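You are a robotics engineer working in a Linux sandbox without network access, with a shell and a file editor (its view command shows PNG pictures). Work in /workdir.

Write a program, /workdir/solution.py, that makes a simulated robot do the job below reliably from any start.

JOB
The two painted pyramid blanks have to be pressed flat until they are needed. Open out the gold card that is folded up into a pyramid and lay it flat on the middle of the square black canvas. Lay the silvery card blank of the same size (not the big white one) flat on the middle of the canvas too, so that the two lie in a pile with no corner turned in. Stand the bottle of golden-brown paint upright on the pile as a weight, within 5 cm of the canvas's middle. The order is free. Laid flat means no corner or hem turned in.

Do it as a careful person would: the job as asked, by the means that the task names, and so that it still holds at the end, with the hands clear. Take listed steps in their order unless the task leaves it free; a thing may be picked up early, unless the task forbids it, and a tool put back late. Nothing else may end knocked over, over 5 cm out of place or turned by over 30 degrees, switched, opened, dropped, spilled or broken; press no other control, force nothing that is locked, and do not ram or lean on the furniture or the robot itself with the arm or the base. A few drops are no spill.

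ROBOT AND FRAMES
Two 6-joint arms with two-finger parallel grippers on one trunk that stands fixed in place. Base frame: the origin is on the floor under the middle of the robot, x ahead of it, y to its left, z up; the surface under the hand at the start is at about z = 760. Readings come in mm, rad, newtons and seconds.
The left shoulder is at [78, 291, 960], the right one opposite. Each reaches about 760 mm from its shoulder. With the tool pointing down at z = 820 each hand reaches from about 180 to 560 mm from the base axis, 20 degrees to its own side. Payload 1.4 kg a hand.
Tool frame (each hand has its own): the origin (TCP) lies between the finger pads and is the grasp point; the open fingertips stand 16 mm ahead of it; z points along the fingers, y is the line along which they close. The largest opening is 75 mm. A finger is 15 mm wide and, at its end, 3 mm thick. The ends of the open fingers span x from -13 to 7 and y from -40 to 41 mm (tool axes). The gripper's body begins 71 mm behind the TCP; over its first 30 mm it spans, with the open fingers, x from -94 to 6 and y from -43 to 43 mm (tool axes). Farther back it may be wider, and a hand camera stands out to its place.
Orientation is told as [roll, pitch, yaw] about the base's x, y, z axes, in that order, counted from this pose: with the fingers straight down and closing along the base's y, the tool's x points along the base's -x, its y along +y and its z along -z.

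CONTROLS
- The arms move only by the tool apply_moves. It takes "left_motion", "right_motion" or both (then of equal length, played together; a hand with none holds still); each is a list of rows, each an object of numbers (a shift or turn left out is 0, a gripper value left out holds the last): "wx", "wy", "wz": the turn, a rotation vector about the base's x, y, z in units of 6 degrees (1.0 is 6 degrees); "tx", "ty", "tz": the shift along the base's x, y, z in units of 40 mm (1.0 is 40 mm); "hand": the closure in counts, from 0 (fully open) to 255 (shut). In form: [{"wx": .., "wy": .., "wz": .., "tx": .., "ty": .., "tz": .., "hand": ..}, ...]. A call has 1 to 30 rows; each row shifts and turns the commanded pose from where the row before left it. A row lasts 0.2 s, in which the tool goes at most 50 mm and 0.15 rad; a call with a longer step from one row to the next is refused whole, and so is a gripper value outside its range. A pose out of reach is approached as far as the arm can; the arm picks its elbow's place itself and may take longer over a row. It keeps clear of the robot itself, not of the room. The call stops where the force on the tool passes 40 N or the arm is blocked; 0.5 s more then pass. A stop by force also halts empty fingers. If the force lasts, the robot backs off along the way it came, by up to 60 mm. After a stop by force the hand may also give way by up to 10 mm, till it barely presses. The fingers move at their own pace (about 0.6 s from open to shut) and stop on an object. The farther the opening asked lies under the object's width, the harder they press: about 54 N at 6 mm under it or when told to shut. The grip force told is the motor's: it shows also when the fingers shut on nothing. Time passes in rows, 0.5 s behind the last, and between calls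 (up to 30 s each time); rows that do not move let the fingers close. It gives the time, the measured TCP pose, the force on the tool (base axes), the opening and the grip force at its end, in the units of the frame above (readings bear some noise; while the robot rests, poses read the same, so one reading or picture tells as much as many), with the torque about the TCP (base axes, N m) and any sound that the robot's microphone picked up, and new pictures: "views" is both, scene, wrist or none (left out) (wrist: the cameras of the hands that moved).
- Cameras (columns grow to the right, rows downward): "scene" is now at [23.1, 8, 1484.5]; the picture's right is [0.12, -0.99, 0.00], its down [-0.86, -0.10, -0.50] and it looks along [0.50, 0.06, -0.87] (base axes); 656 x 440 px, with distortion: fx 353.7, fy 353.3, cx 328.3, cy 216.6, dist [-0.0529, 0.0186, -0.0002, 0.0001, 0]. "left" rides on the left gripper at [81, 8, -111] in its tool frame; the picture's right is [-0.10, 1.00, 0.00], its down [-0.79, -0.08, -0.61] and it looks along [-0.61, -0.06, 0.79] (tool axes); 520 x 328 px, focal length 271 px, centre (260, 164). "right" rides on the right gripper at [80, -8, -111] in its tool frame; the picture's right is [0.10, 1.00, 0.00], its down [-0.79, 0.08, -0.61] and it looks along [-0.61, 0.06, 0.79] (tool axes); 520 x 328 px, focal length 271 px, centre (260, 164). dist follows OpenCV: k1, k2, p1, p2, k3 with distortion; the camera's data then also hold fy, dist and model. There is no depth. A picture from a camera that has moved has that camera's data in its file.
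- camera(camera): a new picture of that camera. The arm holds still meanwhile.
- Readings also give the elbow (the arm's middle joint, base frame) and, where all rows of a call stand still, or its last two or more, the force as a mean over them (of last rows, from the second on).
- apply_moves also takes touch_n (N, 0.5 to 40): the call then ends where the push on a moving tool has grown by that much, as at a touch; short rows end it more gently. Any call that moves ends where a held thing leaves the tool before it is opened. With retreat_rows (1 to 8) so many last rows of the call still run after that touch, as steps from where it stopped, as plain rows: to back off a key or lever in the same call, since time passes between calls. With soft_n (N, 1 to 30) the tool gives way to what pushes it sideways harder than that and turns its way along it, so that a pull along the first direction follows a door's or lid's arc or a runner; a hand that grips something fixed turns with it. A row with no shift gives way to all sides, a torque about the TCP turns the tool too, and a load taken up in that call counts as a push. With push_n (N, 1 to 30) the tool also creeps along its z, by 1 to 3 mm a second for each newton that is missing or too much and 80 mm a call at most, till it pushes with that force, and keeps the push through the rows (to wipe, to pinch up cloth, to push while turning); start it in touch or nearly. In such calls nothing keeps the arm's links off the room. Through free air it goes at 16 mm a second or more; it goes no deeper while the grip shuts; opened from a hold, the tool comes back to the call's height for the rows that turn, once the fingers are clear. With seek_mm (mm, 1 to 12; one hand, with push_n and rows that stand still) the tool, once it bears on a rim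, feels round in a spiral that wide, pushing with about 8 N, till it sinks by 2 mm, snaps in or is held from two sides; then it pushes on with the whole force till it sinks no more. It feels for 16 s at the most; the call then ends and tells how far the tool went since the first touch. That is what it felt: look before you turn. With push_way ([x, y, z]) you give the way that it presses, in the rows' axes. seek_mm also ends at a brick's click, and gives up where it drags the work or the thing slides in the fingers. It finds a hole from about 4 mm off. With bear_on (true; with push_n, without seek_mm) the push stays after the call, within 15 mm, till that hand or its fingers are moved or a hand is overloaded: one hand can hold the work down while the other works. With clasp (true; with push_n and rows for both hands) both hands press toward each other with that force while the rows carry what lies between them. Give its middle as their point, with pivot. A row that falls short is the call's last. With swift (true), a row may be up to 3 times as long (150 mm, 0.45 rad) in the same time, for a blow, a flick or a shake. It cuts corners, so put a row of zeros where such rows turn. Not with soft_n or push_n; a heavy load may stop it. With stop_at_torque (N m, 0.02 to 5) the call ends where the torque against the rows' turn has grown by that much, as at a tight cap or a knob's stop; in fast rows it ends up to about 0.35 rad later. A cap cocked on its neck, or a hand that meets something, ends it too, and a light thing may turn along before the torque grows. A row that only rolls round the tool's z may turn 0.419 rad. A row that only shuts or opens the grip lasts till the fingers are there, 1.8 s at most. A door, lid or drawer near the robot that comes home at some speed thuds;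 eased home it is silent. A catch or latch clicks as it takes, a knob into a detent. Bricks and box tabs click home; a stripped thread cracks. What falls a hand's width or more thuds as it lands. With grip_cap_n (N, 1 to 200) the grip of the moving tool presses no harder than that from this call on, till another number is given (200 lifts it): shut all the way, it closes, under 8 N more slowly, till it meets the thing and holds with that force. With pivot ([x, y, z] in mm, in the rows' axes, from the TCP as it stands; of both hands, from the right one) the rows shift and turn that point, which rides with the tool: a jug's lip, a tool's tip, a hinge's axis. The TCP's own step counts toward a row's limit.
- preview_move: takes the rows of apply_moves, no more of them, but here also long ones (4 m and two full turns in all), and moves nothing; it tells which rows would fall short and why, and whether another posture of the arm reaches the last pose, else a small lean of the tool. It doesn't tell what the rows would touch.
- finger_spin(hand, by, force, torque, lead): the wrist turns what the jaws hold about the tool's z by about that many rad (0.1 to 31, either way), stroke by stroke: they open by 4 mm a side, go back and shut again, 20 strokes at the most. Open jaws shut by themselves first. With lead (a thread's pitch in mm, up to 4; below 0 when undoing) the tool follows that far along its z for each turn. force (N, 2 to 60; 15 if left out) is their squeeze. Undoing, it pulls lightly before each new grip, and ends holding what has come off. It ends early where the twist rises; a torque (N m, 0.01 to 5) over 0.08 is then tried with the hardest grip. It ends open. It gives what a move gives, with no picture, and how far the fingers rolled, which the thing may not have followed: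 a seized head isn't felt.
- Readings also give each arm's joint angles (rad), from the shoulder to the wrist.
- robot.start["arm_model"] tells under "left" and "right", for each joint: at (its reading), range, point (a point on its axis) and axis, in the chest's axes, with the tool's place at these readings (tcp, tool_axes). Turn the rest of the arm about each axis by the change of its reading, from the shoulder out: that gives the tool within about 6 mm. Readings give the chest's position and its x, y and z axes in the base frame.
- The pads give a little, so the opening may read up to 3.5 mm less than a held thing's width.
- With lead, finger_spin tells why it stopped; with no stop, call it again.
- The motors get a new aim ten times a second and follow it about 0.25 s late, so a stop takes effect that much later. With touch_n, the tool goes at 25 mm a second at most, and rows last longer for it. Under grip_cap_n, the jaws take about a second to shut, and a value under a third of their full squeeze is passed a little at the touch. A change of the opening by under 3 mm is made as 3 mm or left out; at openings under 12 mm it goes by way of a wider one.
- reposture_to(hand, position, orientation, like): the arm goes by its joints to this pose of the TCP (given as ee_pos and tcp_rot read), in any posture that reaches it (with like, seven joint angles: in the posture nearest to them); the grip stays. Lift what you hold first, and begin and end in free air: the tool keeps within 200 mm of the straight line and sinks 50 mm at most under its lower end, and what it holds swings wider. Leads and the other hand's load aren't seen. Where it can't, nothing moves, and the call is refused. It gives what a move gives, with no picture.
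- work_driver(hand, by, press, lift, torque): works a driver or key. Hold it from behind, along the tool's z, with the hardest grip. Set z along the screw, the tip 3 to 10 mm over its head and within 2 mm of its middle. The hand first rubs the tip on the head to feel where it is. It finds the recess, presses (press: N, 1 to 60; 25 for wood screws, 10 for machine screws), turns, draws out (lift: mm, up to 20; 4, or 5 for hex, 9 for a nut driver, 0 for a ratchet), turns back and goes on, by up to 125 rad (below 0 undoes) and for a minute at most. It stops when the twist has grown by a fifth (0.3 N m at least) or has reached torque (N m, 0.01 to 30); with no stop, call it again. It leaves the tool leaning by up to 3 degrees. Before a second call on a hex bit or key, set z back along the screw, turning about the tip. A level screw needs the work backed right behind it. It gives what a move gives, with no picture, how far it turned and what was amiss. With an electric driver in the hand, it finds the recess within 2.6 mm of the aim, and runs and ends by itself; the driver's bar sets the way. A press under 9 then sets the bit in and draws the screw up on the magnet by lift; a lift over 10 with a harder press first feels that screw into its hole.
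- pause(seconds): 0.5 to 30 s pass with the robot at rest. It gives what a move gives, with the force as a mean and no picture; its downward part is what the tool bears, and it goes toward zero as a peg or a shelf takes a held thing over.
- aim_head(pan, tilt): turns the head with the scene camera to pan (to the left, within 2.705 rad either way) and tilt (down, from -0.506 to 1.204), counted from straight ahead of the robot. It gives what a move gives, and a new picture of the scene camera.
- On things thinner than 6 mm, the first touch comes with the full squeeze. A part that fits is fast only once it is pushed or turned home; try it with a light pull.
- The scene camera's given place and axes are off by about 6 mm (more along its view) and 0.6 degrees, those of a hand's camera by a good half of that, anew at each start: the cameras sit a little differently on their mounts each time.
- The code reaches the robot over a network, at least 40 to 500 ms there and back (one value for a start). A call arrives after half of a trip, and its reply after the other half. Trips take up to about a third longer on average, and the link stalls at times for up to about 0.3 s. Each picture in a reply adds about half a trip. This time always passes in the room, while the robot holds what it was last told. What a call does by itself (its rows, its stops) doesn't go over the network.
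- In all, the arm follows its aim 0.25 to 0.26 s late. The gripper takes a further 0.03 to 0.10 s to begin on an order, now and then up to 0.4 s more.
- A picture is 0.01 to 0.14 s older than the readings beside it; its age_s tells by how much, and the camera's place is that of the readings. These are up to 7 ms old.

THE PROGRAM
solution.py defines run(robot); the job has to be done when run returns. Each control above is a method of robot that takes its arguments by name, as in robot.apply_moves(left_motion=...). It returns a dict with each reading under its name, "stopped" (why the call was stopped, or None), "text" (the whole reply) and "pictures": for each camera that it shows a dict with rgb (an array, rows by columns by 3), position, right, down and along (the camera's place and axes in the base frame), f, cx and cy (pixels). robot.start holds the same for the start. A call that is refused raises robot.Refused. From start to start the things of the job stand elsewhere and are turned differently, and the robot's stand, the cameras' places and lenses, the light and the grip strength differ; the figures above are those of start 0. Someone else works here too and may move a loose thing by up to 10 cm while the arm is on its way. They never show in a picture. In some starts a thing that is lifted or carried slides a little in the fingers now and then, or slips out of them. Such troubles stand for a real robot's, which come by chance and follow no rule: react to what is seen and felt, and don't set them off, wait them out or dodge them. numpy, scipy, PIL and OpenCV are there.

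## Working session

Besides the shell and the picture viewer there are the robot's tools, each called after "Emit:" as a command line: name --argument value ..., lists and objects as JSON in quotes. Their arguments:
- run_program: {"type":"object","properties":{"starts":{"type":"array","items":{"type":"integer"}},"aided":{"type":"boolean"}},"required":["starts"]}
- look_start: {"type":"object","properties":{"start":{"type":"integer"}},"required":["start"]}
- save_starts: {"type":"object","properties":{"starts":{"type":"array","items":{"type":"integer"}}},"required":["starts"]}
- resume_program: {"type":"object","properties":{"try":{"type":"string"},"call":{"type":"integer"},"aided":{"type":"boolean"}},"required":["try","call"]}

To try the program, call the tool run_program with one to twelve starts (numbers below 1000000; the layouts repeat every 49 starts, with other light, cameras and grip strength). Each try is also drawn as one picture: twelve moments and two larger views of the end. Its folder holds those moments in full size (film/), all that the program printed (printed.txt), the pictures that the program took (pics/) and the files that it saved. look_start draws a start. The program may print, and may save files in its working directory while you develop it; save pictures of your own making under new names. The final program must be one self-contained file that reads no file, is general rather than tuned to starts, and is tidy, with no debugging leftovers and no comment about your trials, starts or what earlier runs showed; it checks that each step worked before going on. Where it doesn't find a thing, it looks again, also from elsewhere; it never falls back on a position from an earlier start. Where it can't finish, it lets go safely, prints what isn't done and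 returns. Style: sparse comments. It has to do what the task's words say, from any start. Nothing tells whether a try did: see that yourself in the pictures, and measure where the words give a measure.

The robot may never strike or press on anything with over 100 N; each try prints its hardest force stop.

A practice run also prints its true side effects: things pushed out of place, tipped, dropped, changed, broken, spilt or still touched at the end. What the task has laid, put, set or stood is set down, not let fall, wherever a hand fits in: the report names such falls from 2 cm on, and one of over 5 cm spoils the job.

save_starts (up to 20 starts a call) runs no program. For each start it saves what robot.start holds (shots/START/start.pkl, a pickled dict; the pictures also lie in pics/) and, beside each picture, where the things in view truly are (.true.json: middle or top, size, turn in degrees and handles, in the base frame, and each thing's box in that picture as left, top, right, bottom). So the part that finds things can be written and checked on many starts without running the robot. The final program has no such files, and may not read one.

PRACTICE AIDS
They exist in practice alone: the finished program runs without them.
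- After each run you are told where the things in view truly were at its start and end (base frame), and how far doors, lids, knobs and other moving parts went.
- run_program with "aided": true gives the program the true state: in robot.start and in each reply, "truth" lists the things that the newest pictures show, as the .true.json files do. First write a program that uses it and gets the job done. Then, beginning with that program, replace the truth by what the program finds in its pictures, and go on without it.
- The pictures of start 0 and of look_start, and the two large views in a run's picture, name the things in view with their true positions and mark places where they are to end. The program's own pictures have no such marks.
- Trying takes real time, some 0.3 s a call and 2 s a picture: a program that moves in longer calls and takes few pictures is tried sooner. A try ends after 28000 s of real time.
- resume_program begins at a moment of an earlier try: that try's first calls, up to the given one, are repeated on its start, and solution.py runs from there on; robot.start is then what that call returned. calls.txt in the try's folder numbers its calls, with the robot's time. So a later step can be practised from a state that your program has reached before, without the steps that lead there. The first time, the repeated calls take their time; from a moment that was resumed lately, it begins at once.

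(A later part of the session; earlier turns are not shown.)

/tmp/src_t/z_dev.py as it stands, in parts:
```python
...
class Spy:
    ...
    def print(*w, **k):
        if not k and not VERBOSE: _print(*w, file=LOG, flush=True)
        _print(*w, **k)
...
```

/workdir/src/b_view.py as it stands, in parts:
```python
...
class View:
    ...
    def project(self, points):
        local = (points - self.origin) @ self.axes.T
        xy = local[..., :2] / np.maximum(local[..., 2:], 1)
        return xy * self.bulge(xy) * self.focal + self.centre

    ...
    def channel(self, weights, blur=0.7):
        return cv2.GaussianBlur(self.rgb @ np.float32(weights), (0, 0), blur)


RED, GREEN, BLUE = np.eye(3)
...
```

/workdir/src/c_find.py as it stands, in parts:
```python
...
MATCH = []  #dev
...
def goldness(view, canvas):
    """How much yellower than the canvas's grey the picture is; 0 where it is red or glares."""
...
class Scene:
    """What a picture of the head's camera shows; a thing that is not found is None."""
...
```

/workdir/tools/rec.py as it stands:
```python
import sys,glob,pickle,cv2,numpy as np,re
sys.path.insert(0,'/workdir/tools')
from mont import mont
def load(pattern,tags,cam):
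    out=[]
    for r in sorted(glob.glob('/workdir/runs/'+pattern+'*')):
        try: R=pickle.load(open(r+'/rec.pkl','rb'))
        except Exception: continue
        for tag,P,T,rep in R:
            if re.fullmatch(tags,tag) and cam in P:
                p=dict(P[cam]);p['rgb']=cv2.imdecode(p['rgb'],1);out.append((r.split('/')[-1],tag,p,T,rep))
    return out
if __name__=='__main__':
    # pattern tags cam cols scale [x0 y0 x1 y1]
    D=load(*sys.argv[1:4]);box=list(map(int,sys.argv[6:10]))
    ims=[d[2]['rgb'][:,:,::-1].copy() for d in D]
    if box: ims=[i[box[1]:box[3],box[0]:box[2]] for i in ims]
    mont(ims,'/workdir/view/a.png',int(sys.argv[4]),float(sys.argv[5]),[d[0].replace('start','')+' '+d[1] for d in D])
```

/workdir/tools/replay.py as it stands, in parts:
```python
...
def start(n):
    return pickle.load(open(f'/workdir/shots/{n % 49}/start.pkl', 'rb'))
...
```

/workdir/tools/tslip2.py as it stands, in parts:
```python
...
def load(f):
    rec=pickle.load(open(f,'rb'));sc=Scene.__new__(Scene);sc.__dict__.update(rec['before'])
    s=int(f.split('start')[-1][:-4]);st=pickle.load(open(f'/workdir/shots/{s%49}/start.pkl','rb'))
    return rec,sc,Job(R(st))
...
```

```bash
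cd /workdir && head -40 runs/085_start305/log.txt
```

```text
[3] LOOK can [ 466. -100.   40.] sil None gold [423, -83, 7, 86] bot [212, -40, 793] [0.8  0.19 0.65 0.45 0.35]
    TRUE can [ 474 -112] sil [ 65 413] c406 az 30 top 7 open 1.0 gold [ 83 446] c450 az -137 top 91 open 0.73 w [232 424] bot [239 -80] z -2.0 tilt 90
[6] LOOK can [467. -98.  40.] sil [58, 418, 30, 0] gold [117, 391, 193, 88] bot [212, -39, 792] [0.83 0.22 0.66 0.51 0.64]
    TRUE can [ 474 -112] sil [ 65 413] c406 az 30 top 7 open 1.0 gold [ 83 446] c450 az -137 top 91 open 0.73 w [232 424] bot [239 -80] z -2.0 tilt 90
mount [0.1 2.  0.6]
bottle tilt 58 miss [ -6. -12.  67.] 0.58
bottle tilt 58 miss [ 1. -2. 90.] 0.68
cap 35.5
bottle over 35.5 sag 4 6 true z -5.0 tilt 18 at [ 200. -123.]
touch right tip z 867 lag 0 held 7 now 0.6
[34] LOOK can [ 467. -100.   40.] sil [54, 416, 30, 0] gold [101, 431, 212, 88] bot [207, -115, 760] [0.79 0.79 0.53 0.81]
    TRUE can [ 476 -113] sil [ 63 414] c406 az 30 top 7 open 1.0 gold [ 81 447] c451 az -137 top 91 open 0.73 w [232 424] bot [ 203 -116] z 0.0 tilt 0
room [0. 0. 0.] az 57 bottle gap 45 [75. 75. 75. 75. 73. 71.] {'snag': (0.0, 0.0), 'strain': 0, 'stand': 92, 'clutter': -32, 'beside': 19}
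touch left tip z 757 lag -4 held 7 now -0.2
mount [0.3 2.2 0.4]
hover corner [ 19. -12.   2.]
touch right tip z 775 lag 1 held 13 now 0.9
miss ahead 13.8 aside 0.4 True
touch right tip z 778 lag 4 held 9 now -1.1
miss ahead 17.6 aside -4.4 True
creep -1/-1.1/12 -1/-1.4/9 -1/-1.2/7 -0/-1.4/14 -0/-1.2/11
grip 1.4
carried 1.4
[77] LOOK can [ 468. -100.   40.] sil [37, 15, 30, 0] gold [424, -64, 267, 88] bot [205, -114, 760] [0.68 0.78 0.44 0.79]
    TRUE can [ 476 -113] sil [33 16] c13 az 27 top 60 open 1.0 gold [60 60] c82 az -131 top 102 open 0.78 w [232 424] bot [ 203 -116] z 0.0 tilt 0
[83] LOOK can [467. -99.  40.] sil [9, 6, 29, 0] gold [418, -88, 244, 88] bot [206, -115, 760] [0.73 0.79 0.44 0.86]
    TRUE can [ 476 -113] sil [11  5] c10 az 28 top 19 open 1.0 gold [37 51] c62 az -130 top 101 open 0.79 w [232 424] bot [ 203 -116] z 0.0 tilt 0
Trouble: a place is out of reach
[86] LOOK can [467. -99.  40.] sil [9, 6, 29, 0] gold [419, -78, 248, 88] bot [206, -114, 760] [0.73 0.8  0.44 0.85]
    TRUE can [ 476 -113] sil [11  5] c10 az 28 top 19 open 1.0 gold [37 51] c62 az -130 top 101 open 0.79 w [232 424] bot [ 203 -116] z 0.0 tilt 0
Trouble: a place is out of reach
[89] LOOK can [467. -99.  40.] sil [8, 6, 29, 0] gold [417, -78, 247, 88] bot [206, -115, 760] [0.73 0.79 0.43 0.86]
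    TRUE can [ 476 -113] sil [11  5] c10 az 28 top 19 open 1.0 gold [37 51] c62 az -130 top 101 open 0.79 w [232 424] bot [ 203 -116] z 0.0 tilt 0
Trouble: a place is out of reach
[92] LOOK can [467. -99.  40.] sil [9, 5, 29, 0] gold [418, -79, 248, 88] bot [206, -115, 760] [0.73 0.79 0.43 0.86]
    TRUE can [ 476 -113] sil [11  5] c10 az 28 top 19 open 1.0 gold [37 51] c62 az -130 top 101 open 0.79 w [232 424] bot [ 203 -116] z 0.0 tilt 0
Trouble: a place is out of reach
[95] LOOK can [467. -99.  40.] sil [9, 6, 29, 0] gold [419, -82, 247, 87] bot [206, -115, 760] [0.73 0.79 0.44 0.85]
    TRUE can [ 476 -113] sil [11  5] c10 az 28 top 19 open 1.0 gold [37 51] c62 az -130 top 101 open 0.79 w [232 424] bot [ 203 -116] z 0.0 tilt 0
Trouble: a place is out of reach
```

View /workdir/runs/085_start305/film.png

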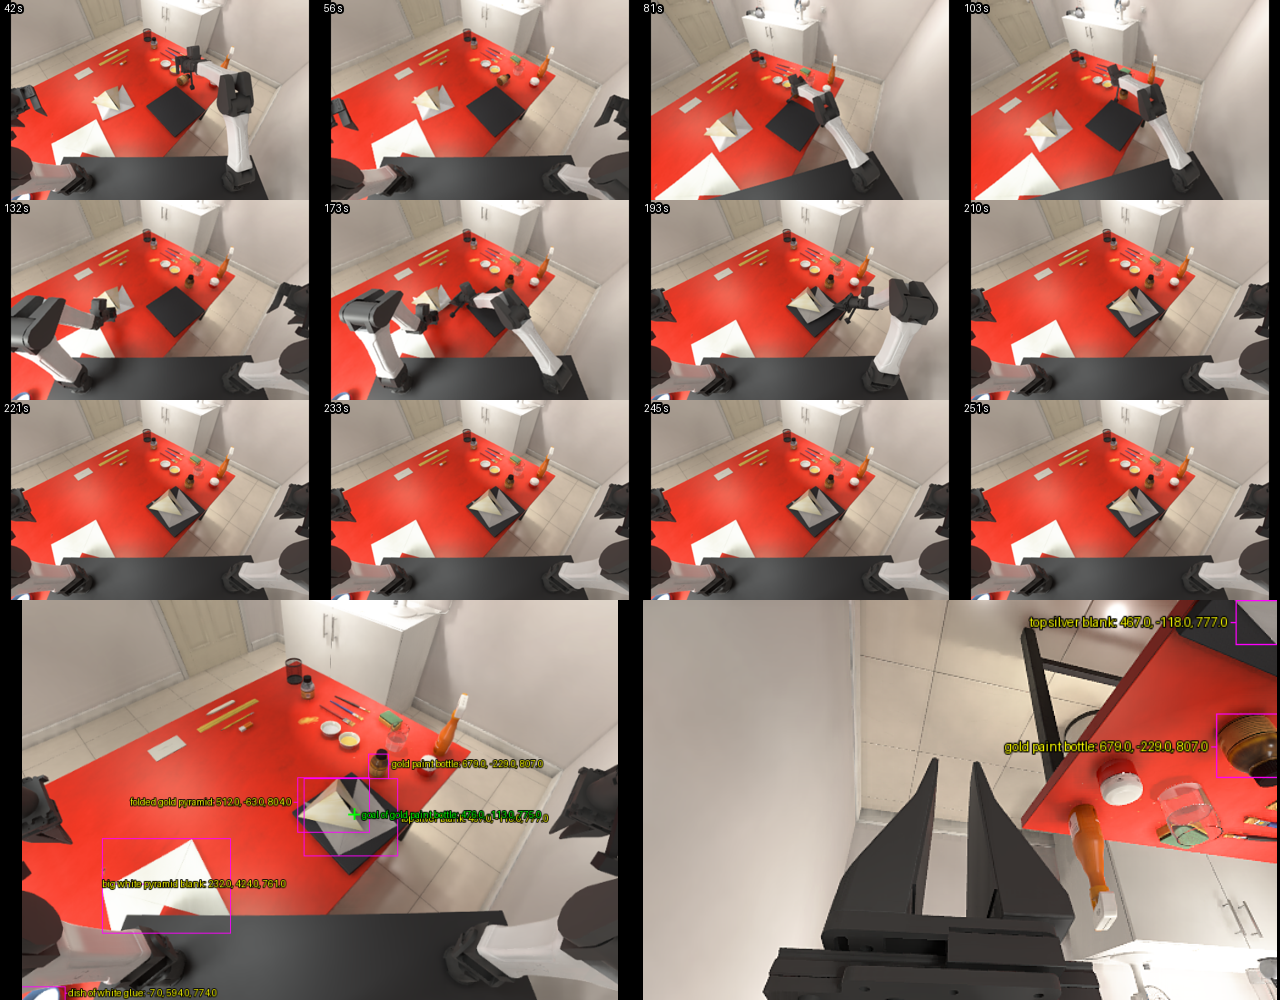

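```bash
cd /workdir && cat > /tmp/t4.py <<'EOF'
from replay import *
R=pickle.load(open('runs/085_start305/rec.pkl','rb'))
S=[r for r in R if r[0]=='survey']
rows=[]
for r in (S[1],S[4]):
    p=r[1]['scene']; p=dict(p,rgb=cv2.imdecode(p['rgb'],1))
    s=Scene(p); v=s.view
    g=goldness(v,s.canvas)
    tinge = np.minimum(v.channel(GREEN - BLUE, 1.0), np.maximum(v.channel(GREEN - 0.6 * RED, 1.0), 0)) / 18
    im=np.uint8(v.rgb[...,::-1])
    f=lambda a:cv2.cvtColor(np.uint8(np.clip(a*80,0,255)),cv2.COLOR_GRAY2BGR)
    rows.append(np.hstack([cv2.resize(x[40:300,150:520],None,fx=1.4,fy=1.4) for x in (im,f(g),f(tinge))]))
    print(s.gold, MATCH[-2:])
    c=np.int32(v.project(np.array(r[2]['folded gold pyramid']['centre'])))
    print(v.rgb[c[1]-20:c[1]+25:8,c[0]-30:c[0]+35:10].astype(int).tolist())
cv2.imwrite('view/a.png',np.vstack(rows))
EOF
PYTHONPATH=$PYTHONPATH:tools python /tmp/t4.py
```

```text
[584.4 293.9 192.6  88. ] [np.float32(0.50797737), np.float32(0.6427285)]
[[[254, 142, 112], [254, 134, 105], [254, 126, 97], [249, 115, 87], [255, 224, 178], [255, 241, 231], [255, 254, 252]], [[254, 147, 119], [254, 139, 110], [237, 155, 125], [253, 243, 208], [255, 234, 188], [255, 255, 255], [254, 255, 253]], [[255, 155, 124], [255, 250, 231], [255, 251, 217], [254, 248, 217], [255, 238, 196], [255, 255, 254], [255, 255, 255]], [[246, 161, 129], [255, 255, 255], [255, 255, 255], [255, 243, 199], [255, 244, 213], [248, 238, 217], [255, 255, 255]], [[254, 255, 254], [255, 255, 255], [255, 255, 255], [255, 255, 252], [255, 243, 197], [255, 238, 204], [253, 254, 255]], [[253, 254, 255], [255, 255, 255], [255, 255, 255], [255, 255, 255], [255, 255, 255], [254, 235, 186], [255, 253, 254]]]
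[ 888.3 -182.1    7.3   85.8] [np.float32(0.44980383), np.float32(0.34064943)]
[[[255, 81, 48], [255, 80, 50], [251, 72, 43], [251, 192, 152], [80, 73, 72], [253, 231, 224], [254, 81, 56]], [[255, 83, 54], [255, 77, 47], [255, 255, 217], [254, 202, 172], [76, 69, 67], [250, 226, 216], [212, 193, 186]], [[253, 77, 50], [255, 254, 236], [255, 255, 251], [255, 248, 233], [238, 207, 174], [243, 219, 210], [251, 227, 217]], [[255, 255, 229], [255, 255, 255], [255, 255, 255], [252, 252, 251], [233, 202, 175], [229, 207, 196], [246, 221, 210]], [[255, 254, 254], [253, 252, 253], [255, 255, 255], [255, 255, 255], [255, 255, 250], [243, 219, 186], [246, 222, 211]], [[255, 255, 255], [255, 254, 255], [253, 253, 254], [254, 255, 254], [255, 254, 255], [178, 160, 152], [214, 194, 181]]]
```

View /workdir/view/a.png

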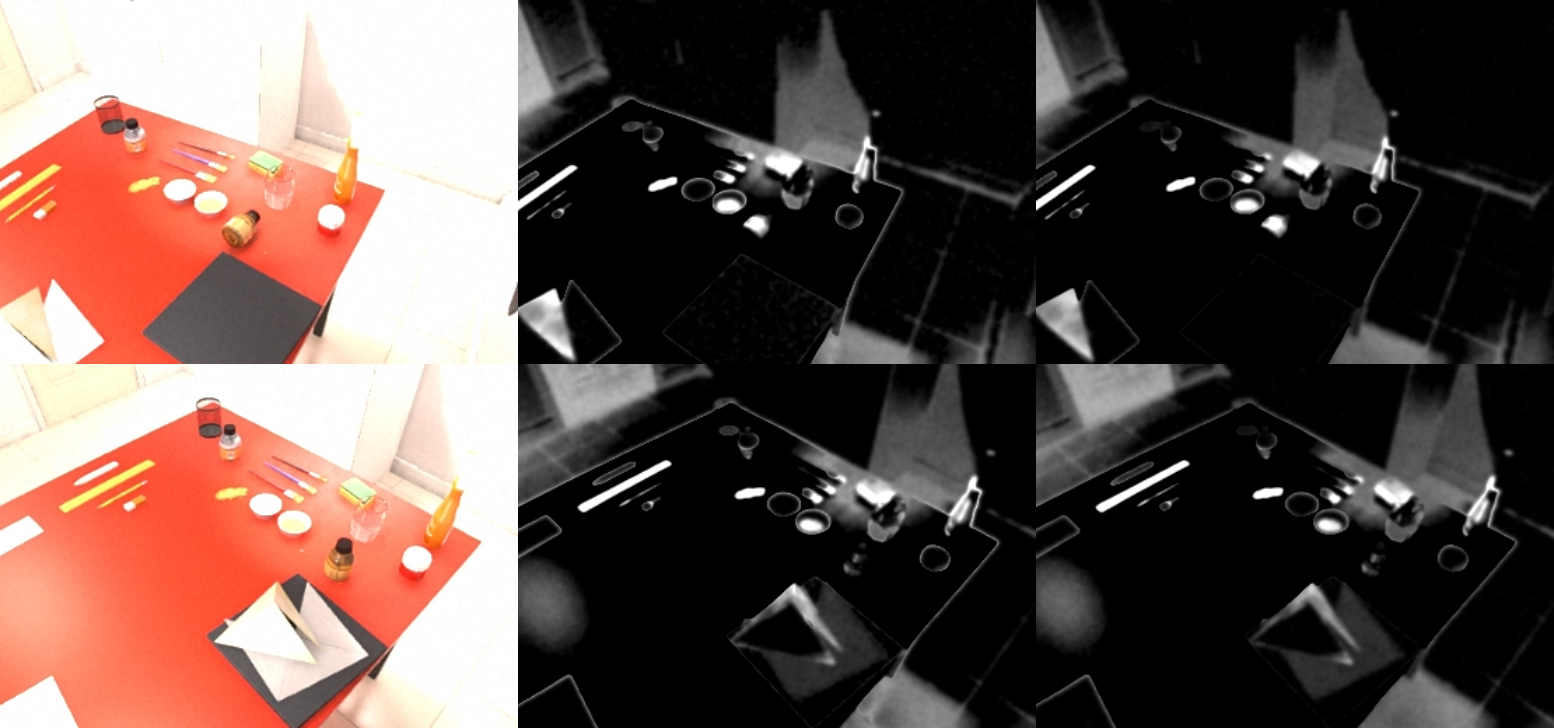

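```bash
cd /workdir && ls shots | sort -n | tr '\n' ' '; ls shots/0 shots/0/pics; cat > /tmp/t5.py <<'EOF'
import pickle,cv2,numpy as np,glob,re
S=pickle.load(open('/workdir/view/set.pkl','rb'))
seen={}
for run,tag,p,T in S:
    n=int(run.split('start')[1])
    if n in seen or tag!='survey': continue
    im=cv2.imdecode(p['rgb'],1)
    seen[n]=((im.min(2)>=252).mean(), np.percentile(im[...,0],10))
print(len(seen))
print(sorted([(round(float(v[0]),2),int(v[1]),k) for k,v in seen.items()],reverse=True))
R=pickle.load(open('/workdir/runs/085_start305/rec.pkl','rb'))
im=cv2.imdecode(R[0][1]['scene']['rgb'],1); print((im.min(2)>=252).mean(), np.percentile(im[...,0],10))
EOF
python /tmp/t5.py
```

```text
0 1 2 3 4 5 6 7 8 9 10 11 12 13 14 15 16 17 18 19 20 21 22 23 24 25 26 27 28 29 30 31 32 33 34 35 36 37 38 39 40 41 42 43 44 45 46 47 48 shots/0:
pics
start.pkl

shots/0/pics:
000_left.json
000_left.png
000_left.true.json
000_right.json
000_right.png
000_right.true.json
000_scene.json
000_scene.png
000_scene.true.json
66
[(0.07, 73, 119), (0.05, 63, 72), (0.05, 50, 66), (0.05, 47, 166), (0.04, 56, 137), (0.04, 56, 128), (0.04, 56, 126), (0.04, 56, 100), (0.04, 52, 142), (0.03, 70, 256), (0.03, 66, 110), (0.03, 60, 342), (0.03, 58, 106), (0.02, 82, 115), (0.02, 68, 135), (0.02, 68, 104), (0.02, 59, 146), (0.02, 59, 97), (0.02, 56, 391), (0.02, 55, 54), (0.02, 54, 116), (0.02, 53, 120), (0.02, 50, 130), (0.02, 50, 117), (0.02, 45, 139), (0.01, 60, 101), (0.01, 57, 244), (0.01, 57, 125), (0.01, 57, 112), (0.01, 55, 132), (0.01, 54, 141), (0.01, 53, 144), (0.01, 49, 118), (0.0, 59, 108), (0.0, 58, 140), (0.0, 58, 134), (0.0, 58, 127), (0.0, 56, 122), (0.0, 55, 145), (0.0, 55, 102), (0.0, 55, 0), (0.0, 54, 123), (0.0, 53, 293), (0.0, 53, 80), (0.0, 52, 195), (0.0, 52, 138), (0.0,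 52, 124), (0.0, 52, 105), (0.0, 52, 99), (0.0, 51, 207), (0.0, 51, 131), (0.0, 50, 98), (0.0, 50, 50), (0.0, 49, 143), (0.0, 49, 136), (0.0, 49, 121), (0.0, 49, 113), (0.0, 48, 107), (0.0, 47, 129), (0.0, 46, 60), (0.0, 44, 133), (0.0, 44, 111), (0.0, 44, 109), (0.0, 44, 103), (0.0, 42, 87), (0.0, 37, 114)]
0.30618070953436805 103.0
```

Emit:
save_starts --starts '[5000,5001,5002,5003,5004,5005,5006,5007,5008,5009,5010,5011,5012,5013,5014,5015,5016,5017,5018,5019]'

```text
shots/5000: start.pkl, pics/000_scene.true.json, pics/000_right.true.json, pics/000_left.true.json
shots/5001: start.pkl, pics/000_scene.true.json, pics/000_right.true.json, pics/000_left.true.json
shots/5002: start.pkl, pics/000_scene.true.json, pics/000_right.true.json, pics/000_left.true.json
shots/5003: start.pkl, pics/000_scene.true.json, pics/000_right.true.json, pics/000_left.true.json
shots/5004: start.pkl, pics/000_scene.true.json, pics/000_right.true.json, pics/000_left.true.json
shots/5005: start.pkl, pics/000_scene.true.json, pics/000_right.true.json, pics/000_left.true.json
shots/5006: start.pkl, pics/000_scene.true.json, pics/000_right.true.json, pics/000_left.true.json
shots/5007: start.pkl, pics/000_scene.true.json, pics/000_right.true.json, pics/000_left.true.json
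shots/5008: start.pkl, pics/000_scene.true.json, pics/000_right.true.json, pics/000_left.true.json
shots/5009: start.pkl, pics/000_scene.true.json, pics/000_right.true.json, pics/000_left.true.json
shots/5010: start.pkl, pics/000_scene.true.json, pics/000_right.true.json, pics/000_left.true.json
shots/5011: start.pkl, pics/000_scene.true.json, pics/000_right.true.json, pics/000_left.true.json
shots/5012: start.pkl, pics/000_scene.true.json, pics/000_right.true.json, pics/000_left.true.json
shots/5013: start.pkl, pics/000_scene.true.json, pics/000_right.true.json, pics/000_left.true.json
shots/5014: start.pkl, pics/000_scene.true.json, pics/000_right.true.json, pics/000_left.true.json
shots/5015: start.pkl, pics/000_scene.true.json, pics/000_right.true.json, pics/000_left.true.json
shots/5016: start.pkl, pics/000_scene.true.json, pics/000_right.true.json, pics/000_left.true.json
shots/5017: start.pkl, pics/000_scene.true.json, pics/000_right.true.json, pics/000_left.true.json
shots/5018: start.pkl, pics/000_scene.true.json, pics/000_right.true.json, pics/000_left.true.json
shots/5019: start.pkl, pics/000_scene.true.json, pics/000_right.true.json, pics/000_left.true.json
```

Emit:
save_starts --starts '[5020,5021,5022,5023,5024,5025,5026,5027,5028,5029,5030,5031,5032,5033,5034,5035,5036,5037,5038,5039]'

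```text
shots/5020: start.pkl, pics/000_scene.true.json, pics/000_right.true.json, pics/000_left.true.json
shots/5021: start.pkl, pics/000_scene.true.json, pics/000_right.true.json, pics/000_left.true.json
shots/5022: start.pkl, pics/000_scene.true.json, pics/000_right.true.json, pics/000_left.true.json
shots/5023: start.pkl, pics/000_scene.true.json, pics/000_right.true.json, pics/000_left.true.json
shots/5024: start.pkl, pics/000_scene.true.json, pics/000_right.true.json, pics/000_left.true.json
shots/5025: start.pkl, pics/000_scene.true.json, pics/000_right.true.json, pics/000_left.true.json
shots/5026: start.pkl, pics/000_scene.true.json, pics/000_right.true.json, pics/000_left.true.json
shots/5027: start.pkl, pics/000_scene.true.json, pics/000_right.true.json, pics/000_left.true.json
shots/5028: start.pkl, pics/000_scene.true.json, pics/000_right.true.json, pics/000_left.true.json
shots/5029: start.pkl, pics/000_scene.true.json, pics/000_right.true.json, pics/000_left.true.json
shots/5030: start.pkl, pics/000_scene.true.json, pics/000_right.true.json, pics/000_left.true.json
shots/5031: start.pkl, pics/000_scene.true.json, pics/000_right.true.json, pics/000_left.true.json
shots/5032: start.pkl, pics/000_scene.true.json, pics/000_right.true.json, pics/000_left.true.json
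shots/5033: start.pkl, pics/000_scene.true.json, pics/000_right.true.json, pics/000_left.true.json
shots/5034: start.pkl, pics/000_scene.true.json, pics/000_right.true.json, pics/000_left.true.json
shots/5035: start.pkl, pics/000_scene.true.json, pics/000_right.true.json, pics/000_left.true.json
shots/5036: start.pkl, pics/000_scene.true.json, pics/000_right.true.json, pics/000_left.true.json
shots/5037: start.pkl, pics/000_scene.true.json, pics/000_right.true.json, pics/000_left.true.json
shots/5038: start.pkl, pics/000_scene.true.json, pics/000_right.true.json, pics/000_left.true.json
shots/5039: start.pkl, pics/000_scene.true.json, pics/000_right.true.json, pics/000_left.true.json
```

Emit:
save_starts --starts '[5040,5041,5042,5043,5044,5045,5046,5047,5048,5049,5050,5051,5052,5053,5054,5055,5056,5057,5058,5059]'

```text
shots/5040: start.pkl, pics/000_scene.true.json, pics/000_right.true.json, pics/000_left.true.json
shots/5041: start.pkl, pics/000_scene.true.json, pics/000_right.true.json, pics/000_left.true.json
shots/5042: start.pkl, pics/000_scene.true.json, pics/000_right.true.json, pics/000_left.true.json
shots/5043: start.pkl, pics/000_scene.true.json, pics/000_right.true.json, pics/000_left.true.json
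shots/5044: start.pkl, pics/000_scene.true.json, pics/000_right.true.json, pics/000_left.true.json
shots/5045: start.pkl, pics/000_scene.true.json, pics/000_right.true.json, pics/000_left.true.json
shots/5046: start.pkl, pics/000_scene.true.json, pics/000_right.true.json, pics/000_left.true.json
shots/5047: start.pkl, pics/000_scene.true.json, pics/000_right.true.json, pics/000_left.true.json
shots/5048: start.pkl, pics/000_scene.true.json, pics/000_right.true.json, pics/000_left.true.json
shots/5049: start.pkl, pics/000_scene.true.json, pics/000_right.true.json, pics/000_left.true.json
shots/5050: start.pkl, pics/000_scene.true.json, pics/000_right.true.json, pics/000_left.true.json
shots/5051: start.pkl, pics/000_scene.true.json, pics/000_right.true.json, pics/000_left.true.json
shots/5052: start.pkl, pics/000_scene.true.json, pics/000_right.true.json, pics/000_left.true.json
shots/5053: start.pkl, pics/000_scene.true.json, pics/000_right.true.json, pics/000_left.true.json
shots/5054: start.pkl, pics/000_scene.true.json, pics/000_right.true.json, pics/000_left.true.json
shots/5055: start.pkl, pics/000_scene.true.json, pics/000_right.true.json, pics/000_left.true.json
shots/5056: start.pkl, pics/000_scene.true.json, pics/000_right.true.json, pics/000_left.true.json
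shots/5057: start.pkl, pics/000_scene.true.json, pics/000_right.true.json, pics/000_left.true.json
shots/5058: start.pkl, pics/000_scene.true.json, pics/000_right.true.json, pics/000_left.true.json
shots/5059: start.pkl, pics/000_scene.true.json, pics/000_right.true.json, pics/000_left.true.json
```

Emit:
save_starts --starts '[5060,5061,5062,5063,5064,5065,5066,5067,5068,5069,5070,5071,5072,5073,5074,5075,5076,5077,5078,5079]'

```text
shots/5060: start.pkl, pics/000_scene.true.json, pics/000_right.true.json, pics/000_left.true.json
shots/5061: start.pkl, pics/000_scene.true.json, pics/000_right.true.json, pics/000_left.true.json
shots/5062: start.pkl, pics/000_scene.true.json, pics/000_right.true.json, pics/000_left.true.json
shots/5063: start.pkl, pics/000_scene.true.json, pics/000_right.true.json, pics/000_left.true.json
shots/5064: start.pkl, pics/000_scene.true.json, pics/000_right.true.json, pics/000_left.true.json
shots/5065: start.pkl, pics/000_scene.true.json, pics/000_right.true.json, pics/000_left.true.json
shots/5066: start.pkl, pics/000_scene.true.json, pics/000_right.true.json, pics/000_left.true.json
shots/5067: start.pkl, pics/000_scene.true.json, pics/000_right.true.json, pics/000_left.true.json
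shots/5068: start.pkl, pics/000_scene.true.json, pics/000_right.true.json, pics/000_left.true.json
shots/5069: start.pkl, pics/000_scene.true.json, pics/000_right.true.json, pics/000_left.true.json
shots/5070: start.pkl, pics/000_scene.true.json, pics/000_right.true.json, pics/000_left.true.json
shots/5071: start.pkl, pics/000_scene.true.json, pics/000_right.true.json, pics/000_left.true.json
shots/5072: start.pkl, pics/000_scene.true.json, pics/000_right.true.json, pics/000_left.true.json
shots/5073: start.pkl, pics/000_scene.true.json, pics/000_right.true.json, pics/000_left.true.json
shots/5074: start.pkl, pics/000_scene.true.json, pics/000_right.true.json, pics/000_left.true.json
shots/5075: start.pkl, pics/000_scene.true.json, pics/000_right.true.json, pics/000_left.true.json
shots/5076: start.pkl, pics/000_scene.true.json, pics/000_right.true.json, pics/000_left.true.json
shots/5077: start.pkl, pics/000_scene.true.json, pics/000_right.true.json, pics/000_left.true.json
shots/5078: start.pkl, pics/000_scene.true.json, pics/000_right.true.json, pics/000_left.true.json
shots/5079: start.pkl, pics/000_scene.true.json, pics/000_right.true.json, pics/000_left.true.json
```

Emit:
save_starts --starts '[5080,5081,5082,5083,5084,5085,5086,5087,5088,5089,5090,5091,5092,5093,5094,5095,5096,5097,5098,5099]'

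```text
shots/5080: start.pkl, pics/000_scene.true.json, pics/000_right.true.json, pics/000_left.true.json
shots/5081: start.pkl, pics/000_scene.true.json, pics/000_right.true.json, pics/000_left.true.json
shots/5082: start.pkl, pics/000_scene.true.json, pics/000_right.true.json, pics/000_left.true.json
shots/5083: start.pkl, pics/000_scene.true.json, pics/000_right.true.json, pics/000_left.true.json
shots/5084: start.pkl, pics/000_scene.true.json, pics/000_right.true.json, pics/000_left.true.json
shots/5085: start.pkl, pics/000_scene.true.json, pics/000_right.true.json, pics/000_left.true.json
shots/5086: start.pkl, pics/000_scene.true.json, pics/000_right.true.json, pics/000_left.true.json
shots/5087: start.pkl, pics/000_scene.true.json, pics/000_right.true.json, pics/000_left.true.json
shots/5088: start.pkl, pics/000_scene.true.json, pics/000_right.true.json, pics/000_left.true.json
shots/5089: start.pkl, pics/000_scene.true.json, pics/000_right.true.json, pics/000_left.true.json
shots/5090: start.pkl, pics/000_scene.true.json, pics/000_right.true.json, pics/000_left.true.json
shots/5091: start.pkl, pics/000_scene.true.json, pics/000_right.true.json, pics/000_left.true.json
shots/5092: start.pkl, pics/000_scene.true.json, pics/000_right.true.json, pics/000_left.true.json
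shots/5093: start.pkl, pics/000_scene.true.json, pics/000_right.true.json, pics/000_left.true.json
shots/5094: start.pkl, pics/000_scene.true.json, pics/000_right.true.json, pics/000_left.true.json
shots/5095: start.pkl, pics/000_scene.true.json, pics/000_right.true.json, pics/000_left.true.json
shots/5096: start.pkl, pics/000_scene.true.json, pics/000_right.true.json, pics/000_left.true.json
shots/5097: start.pkl, pics/000_scene.true.json, pics/000_right.true.json, pics/000_left.true.json
shots/5098: start.pkl, pics/000_scene.true.json, pics/000_right.true.json, pics/000_left.true.json
shots/5099: start.pkl, pics/000_scene.true.json, pics/000_right.true.json, pics/000_left.true.json
```

```bash
cd /workdir && cat > /tmp/t6.py <<'EOF'
import pickle,cv2,numpy as np,glob,re,os
out=[]
for n in sorted(map(int,os.listdir('shots'))):
    s=pickle.load(open(f'shots/{n}/start.pkl','rb')); P=s['pictures']
    im=P['scene']['rgb']
    out.append((n,(im.min(2)>=252).mean(), im.mean(), im.reshape(-1,3).mean(0), [P[c]['rgb'].mean() for c in ('left','right')]))
out.sort(key=lambda r:-r[1])
for r in out[:12]: print(r[0],round(r[1],2),round(r[2]),r[3].round(),np.round(r[4]))
print()
out.sort(key=lambda r:r[2])
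for r in out[:6]+out[-6:]: print(r[0],round(r[1],2),round(r[2]),r[3].round(),np.round(r[4]))
print(np.percentile([r[2] for r in out],[5,25,50,75,95]))
print('hands', np.percentile([r[4] for r in out],[0,5,25,50,75,95,100]))
R=pickle.load(open('/workdir/runs/085_start305/rec.pkl','rb'))
im=cv2.imdecode(R[0][1]['scene']['rgb'],1); print(im.mean())
out.sort(key=lambda r:-r[1])
ims=[pickle.load(open(f'shots/{r[0]}/start.pkl','rb'))['pictures']['scene']['rgb'][...,::-1] for r in out[:6]]
cv2.imwrite('view/a.png',cv2.resize(np.vstack([np.hstack(ims[:3]),np.hstack(ims[3:])]),None,fx=.75,fy=.75))
EOF
python /tmp/t6.py
```

```text
5030 0.08 159 [192. 151. 135.] [109. 122.]
48 0.07 146 [169. 140. 129.] [102. 132.]
5022 0.06 148 [174. 139. 131.] [105. 132.]
28 0.05 145 [171. 138. 126.] [101. 117.]
5091 0.05 139 [158. 133. 127.] [103. 107.]
5049 0.04 140 [165. 132. 121.] [107. 115.]
5087 0.04 143 [173. 136. 122.] [103. 133.]
14 0.04 135 [154. 129. 123.] [115. 135.]
23 0.04 145 [177. 137. 122.] [103. 137.]
5095 0.04 131 [158. 123. 111.] [107. 121.]
5069 0.04 136 [162. 127. 120.] [102. 114.]
33 0.04 142 [167. 134. 126.] [102. 143.]

13 0.0 106 [135.  97.  87.] [100. 102.]
5052 0.0 107 [137.  97.  88.] [93. 99.]
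12 0.0 109 [130. 103.  95.] [ 92. 122.]
5073 0.0 111 [134. 103.  95.] [116. 136.]
5025 0.0 113 [133. 108.  97.] [127. 116.]
4 0.0 114 [141. 108.  94.] [103. 114.]
48 0.07 146 [169. 140. 129.] [102. 132.]
5084 0.02 147 [168. 141. 133.] [118. 132.]
5022 0.06 148 [174. 139. 131.] [105. 132.]
5048 0.03 148 [179. 142. 124.] [100. 117.]
42 0.04 151 [177. 146. 130.] [ 97. 115.]
5030 0.08 159 [192. 151. 135.] [109. 122.]
[117.10109664 124.19619249 130.14257091 135.72552892 145.55914657]
hands [ 80.5570591   95.06909377 104.72399449 111.937971   118.84655204
 129.0767849  142.89682028]
193.3546655580192
```

View /workdir/view/a.png

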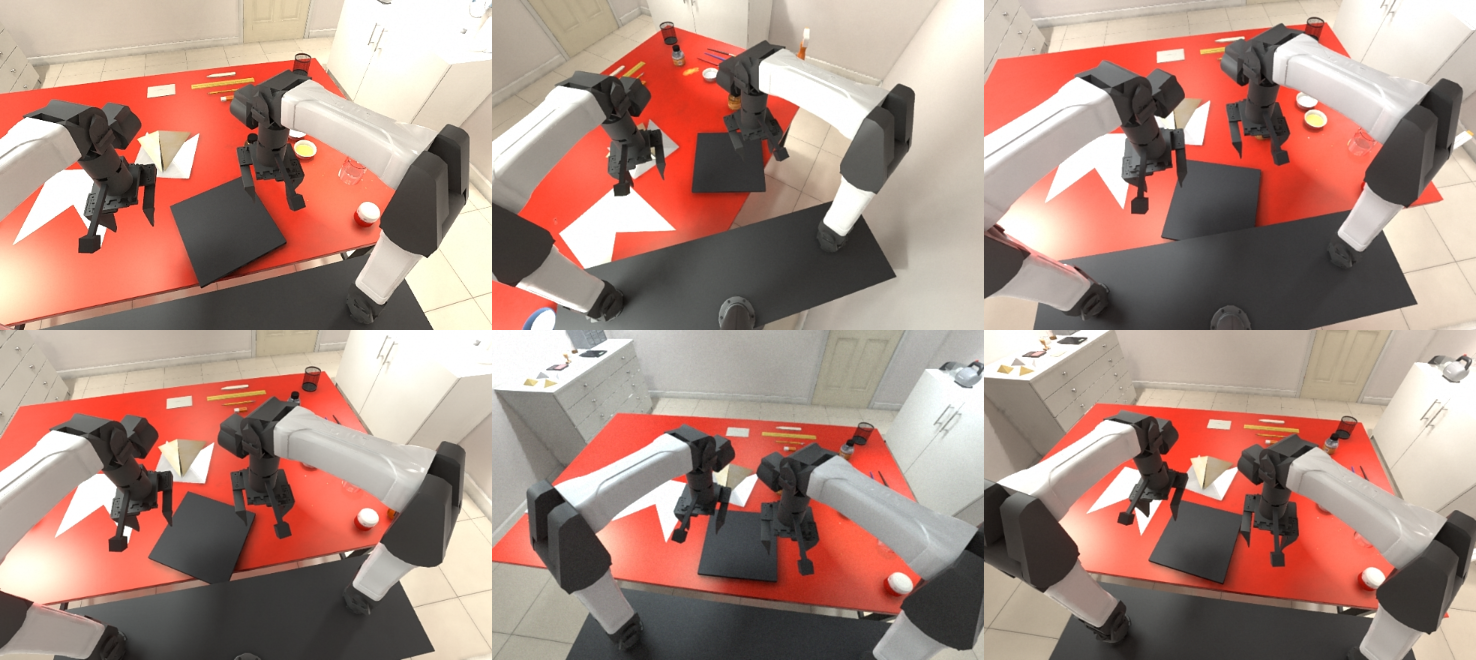

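```bash
cd /workdir && cat > /tmp/t7.py <<'EOF'
import pickle,cv2,numpy as np,glob,re,os
for f in sorted(glob.glob('runs/082_start305/pics/*scene.png'))[:6]:
    im=cv2.imread(f); print(f, round(im.mean()), round((im.min(2)>=252).mean(),2))
rows=[]
for d in sorted(glob.glob('runs/*_start*')):
    fs=sorted(glob.glob(d+'/pics/*scene.png'))
    if len(fs)<2: continue
    v=[]
    for f in fs[:3]+fs[-1:]:
        im=cv2.imread(f); v.append((round(float(im.mean())), round(float((im.min(2)>=252).mean()),2)))
    rows.append((max(x[1] for x in v),d,v))
rows.sort(reverse=True)
print(len(rows))
for r in rows[:22]: print(r[1],r[2])
EOF
python /tmp/t7.py
```

```text
runs/082_start305/pics/000_scene.png 194 0.3
runs/082_start305/pics/002_scene.png 193 0.3
runs/082_start305/pics/003_scene.png 193 0.3
runs/082_start305/pics/018_scene.png 195 0.31
runs/082_start305/pics/023_scene.png 193 0.3
runs/082_start305/pics/024_scene.png 193 0.3
259
runs/085_start305 [(194, 0.32), (193, 0.31), (197, 0.33), (195, 0.3)]
runs/084_start305 [(194, 0.32), (193, 0.31), (193, 0.31), (193, 0.31)]
runs/083_start305 [(193, 0.3), (193, 0.3), (193, 0.3), (193, 0.3)]
runs/082_start305 [(194, 0.3), (193, 0.3), (193, 0.3), (187, 0.28)]
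runs/067_start305 [(194, 0.3), (193, 0.3), (193, 0.3), (194, 0.3)]
runs/068_start209 [(174, 0.1), (157, 0.1), (156, 0.09), (157, 0.1)]
runs/034_start119 [(152, 0.09), (163, 0.08), (158, 0.07), (160, 0.07)]
runs/070_start229 [(140, 0.07), (159, 0.06), (150, 0.05), (154, 0.04)]
runs/068_start204 [(146, 0.06), (148, 0.04), (139, 0.03), (142, 0.03)]
runs/066_start166 [(139, 0.04), (127, 0.06), (126, 0.05), (131, 0.05)]
runs/065_start166 [(139, 0.04), (127, 0.06), (126, 0.05), (131, 0.05)]
runs/055_start166 [(139, 0.04), (127, 0.06), (126, 0.05), (128, 0.05)]
runs/054_start150 [(154, 0.06), (154, 0.05), (147, 0.04), (150, 0.04)]
runs/025_start72 [(144, 0.06), (142, 0.05), (140, 0.05), (142, 0.05)]
runs/082_start256 [(146, 0.05), (149, 0.03), (148, 0.03), (149, 0.02)]
runs/070_start231 [(141, 0.03), (127, 0.05), (125, 0.05), (126, 0.05)]
runs/069_start222 [(128, 0.05), (124, 0.04), (124, 0.04), (126, 0.04)]
runs/067_start354 [(145, 0.05), (142, 0.02), (141, 0.02), (142, 0.02)]
runs/066_start256 [(146, 0.05), (149, 0.03), (148, 0.03), (145, 0.03)]
runs/065_start256 [(146, 0.05), (149, 0.03), (148, 0.03), (145, 0.03)]
runs/064_start256 [(146, 0.05), (149, 0.03), (148, 0.03), (149, 0.02)]
runs/059_start190 [(153, 0.04), (138, 0.05), (135, 0.05), (137, 0.05)]
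```

```bash
cd /workdir && nproc && free -g | head -2 && cat tools/tfind.py | head -50 && cat > /tmp/t8.py <<'EOF'
import pickle,cv2,numpy as np
R=pickle.load(open('/workdir/runs/085_start305/rec.pkl','rb'))
a=cv2.imdecode([r for r in R if r[0]=='survey'][2][1]['scene']['rgb'],1)
S=pickle.load(open('/workdir/view/set.pkl','rb'))
import collections
print(collections.Counter((int(r.split('start')[1])%49) for r,t,p,T in S))
b=[cv2.imdecode(p['rgb'],1) for r,t,p,T in S if int(r.split('start')[1])%49==305%49 and t=='survey']
q=[2,5,10,20,30,40,50,60,70]
print(np.percentile(a[...,1],q)); 
for x in b[:1]+b[-1:]: print(np.percentile(x[...,1],q))
EOF
python /tmp/t8.py
```

```text
2
               total        used        free      shared  buff/cache   available
Mem:               3           0           2           0           0           3
import sys,time;sys.path[:0]=['/workdir/tools','/workdir/src']
from rec import load
from mont import mont
from c_find import *
def tsilver(T):
    C=np.array(T['top silver blank']['own_corners'],float);return np.r_[C.mean(0)[:2],azimuth(C[0]+C[1]-C[2]-C[3]),0]
def tgold(T):
    t=T['folded gold pyramid'];C=np.array(t['own_corners'],float)
    r=least_squares(lambda a:np.linalg.norm(C-a,axis=1)-152.7,np.r_[C.mean(0)[:2],t['top_z']+1]).x
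    return np.r_[r[:2],azimuth(C[0]+C[1]-C[2]-C[3]),t['top_z']-C[:,2].mean()]
def tcanvas(T):
    t=T['black canvas panel'];return np.r_[t['centre'][:2],t['yaw']]
def tbottle(T):
    t=T['gold paint bottle'];return np.r_[t['centre'][:2],t['foot_top_z'][0]]
def draw(im,view,faces,col,S):
    for f in faces: cv2.polylines(im,[np.int32(((view.project(f)+.5)*S-.5)*16)],True,col,1,cv2.LINE_AA,4)
def d(a,b,per=360):
    if a is None: return None
    e=a-b;e[2]=wrap(e[2],per);return str(e.round().astype(int).tolist()).replace(' ','')
if __name__=='__main__':
  ims=[]
  for run,tag,p,T,rep in load(sys.argv[1],sys.argv[2],'scene'):
    v=View(p);t=time.time();MATCH.clear()
    c=find_canvas(v);g=find_gold(v,763);s=find_silver(v,763,g,g);b=find_bottle(v,760)
    print(run,'c',d(c,tcanvas(T),90),'g',d(g,tgold(T)),'s',d(s,tsilver(T)),'b',d(b,tbottle(T)),np.round(MATCH,2),f'{time.time()-t:.1f}s')
    im=cv2.resize(p['rgb'][:,:,::-1],None,fx=2,fy=2,interpolation=cv2.INTER_CUBIC)
    draw(im,v,canvas_shape(c[None])[0],(0,255,0),2);draw(im,v,blank_shape(g[None],763)[0],(255,0,0),2);draw(im,v,blank_shape(s[None],763)[0],(0,160,0),2)
    if b is not None: draw(im,v,bottle_shape(b[None],v.origin)[0],(255,255,0),2)
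    ims.append(im[240:720,400:900])
  mont(ims,'/workdir/view/a.png',4,0.8,['']*len(ims))
Counter({48: 268, 11: 72, 37: 69, 30: 68, 19: 58, 22: 54, 41: 42, 10: 39, 38: 34, 31: 32, 23: 31, 12: 27, 0: 25, 13: 23, 42: 23, 17: 22, 45: 19, 33: 18, 25: 17, 14: 16, 3: 16, 47: 16, 2: 15, 36: 14, 40: 14, 1: 12, 5: 12, 32: 10, 34: 10, 44: 10, 35: 9, 43: 9, 4: 8, 7: 8, 9: 8, 15: 8, 24: 8, 39: 8, 46: 8, 6: 7, 8: 7, 16: 7, 18: 7, 20: 7, 21: 7, 27: 7, 26: 7, 28: 7, 29: 7})
[ 69.  78.  85. 103. 122. 148. 223. 253. 254.]
[ 33.  37.  41.  51.  61.  75. 121. 143. 153.]
[ 45.  49.  54.  65.  77.  92. 122. 167. 180.]
```

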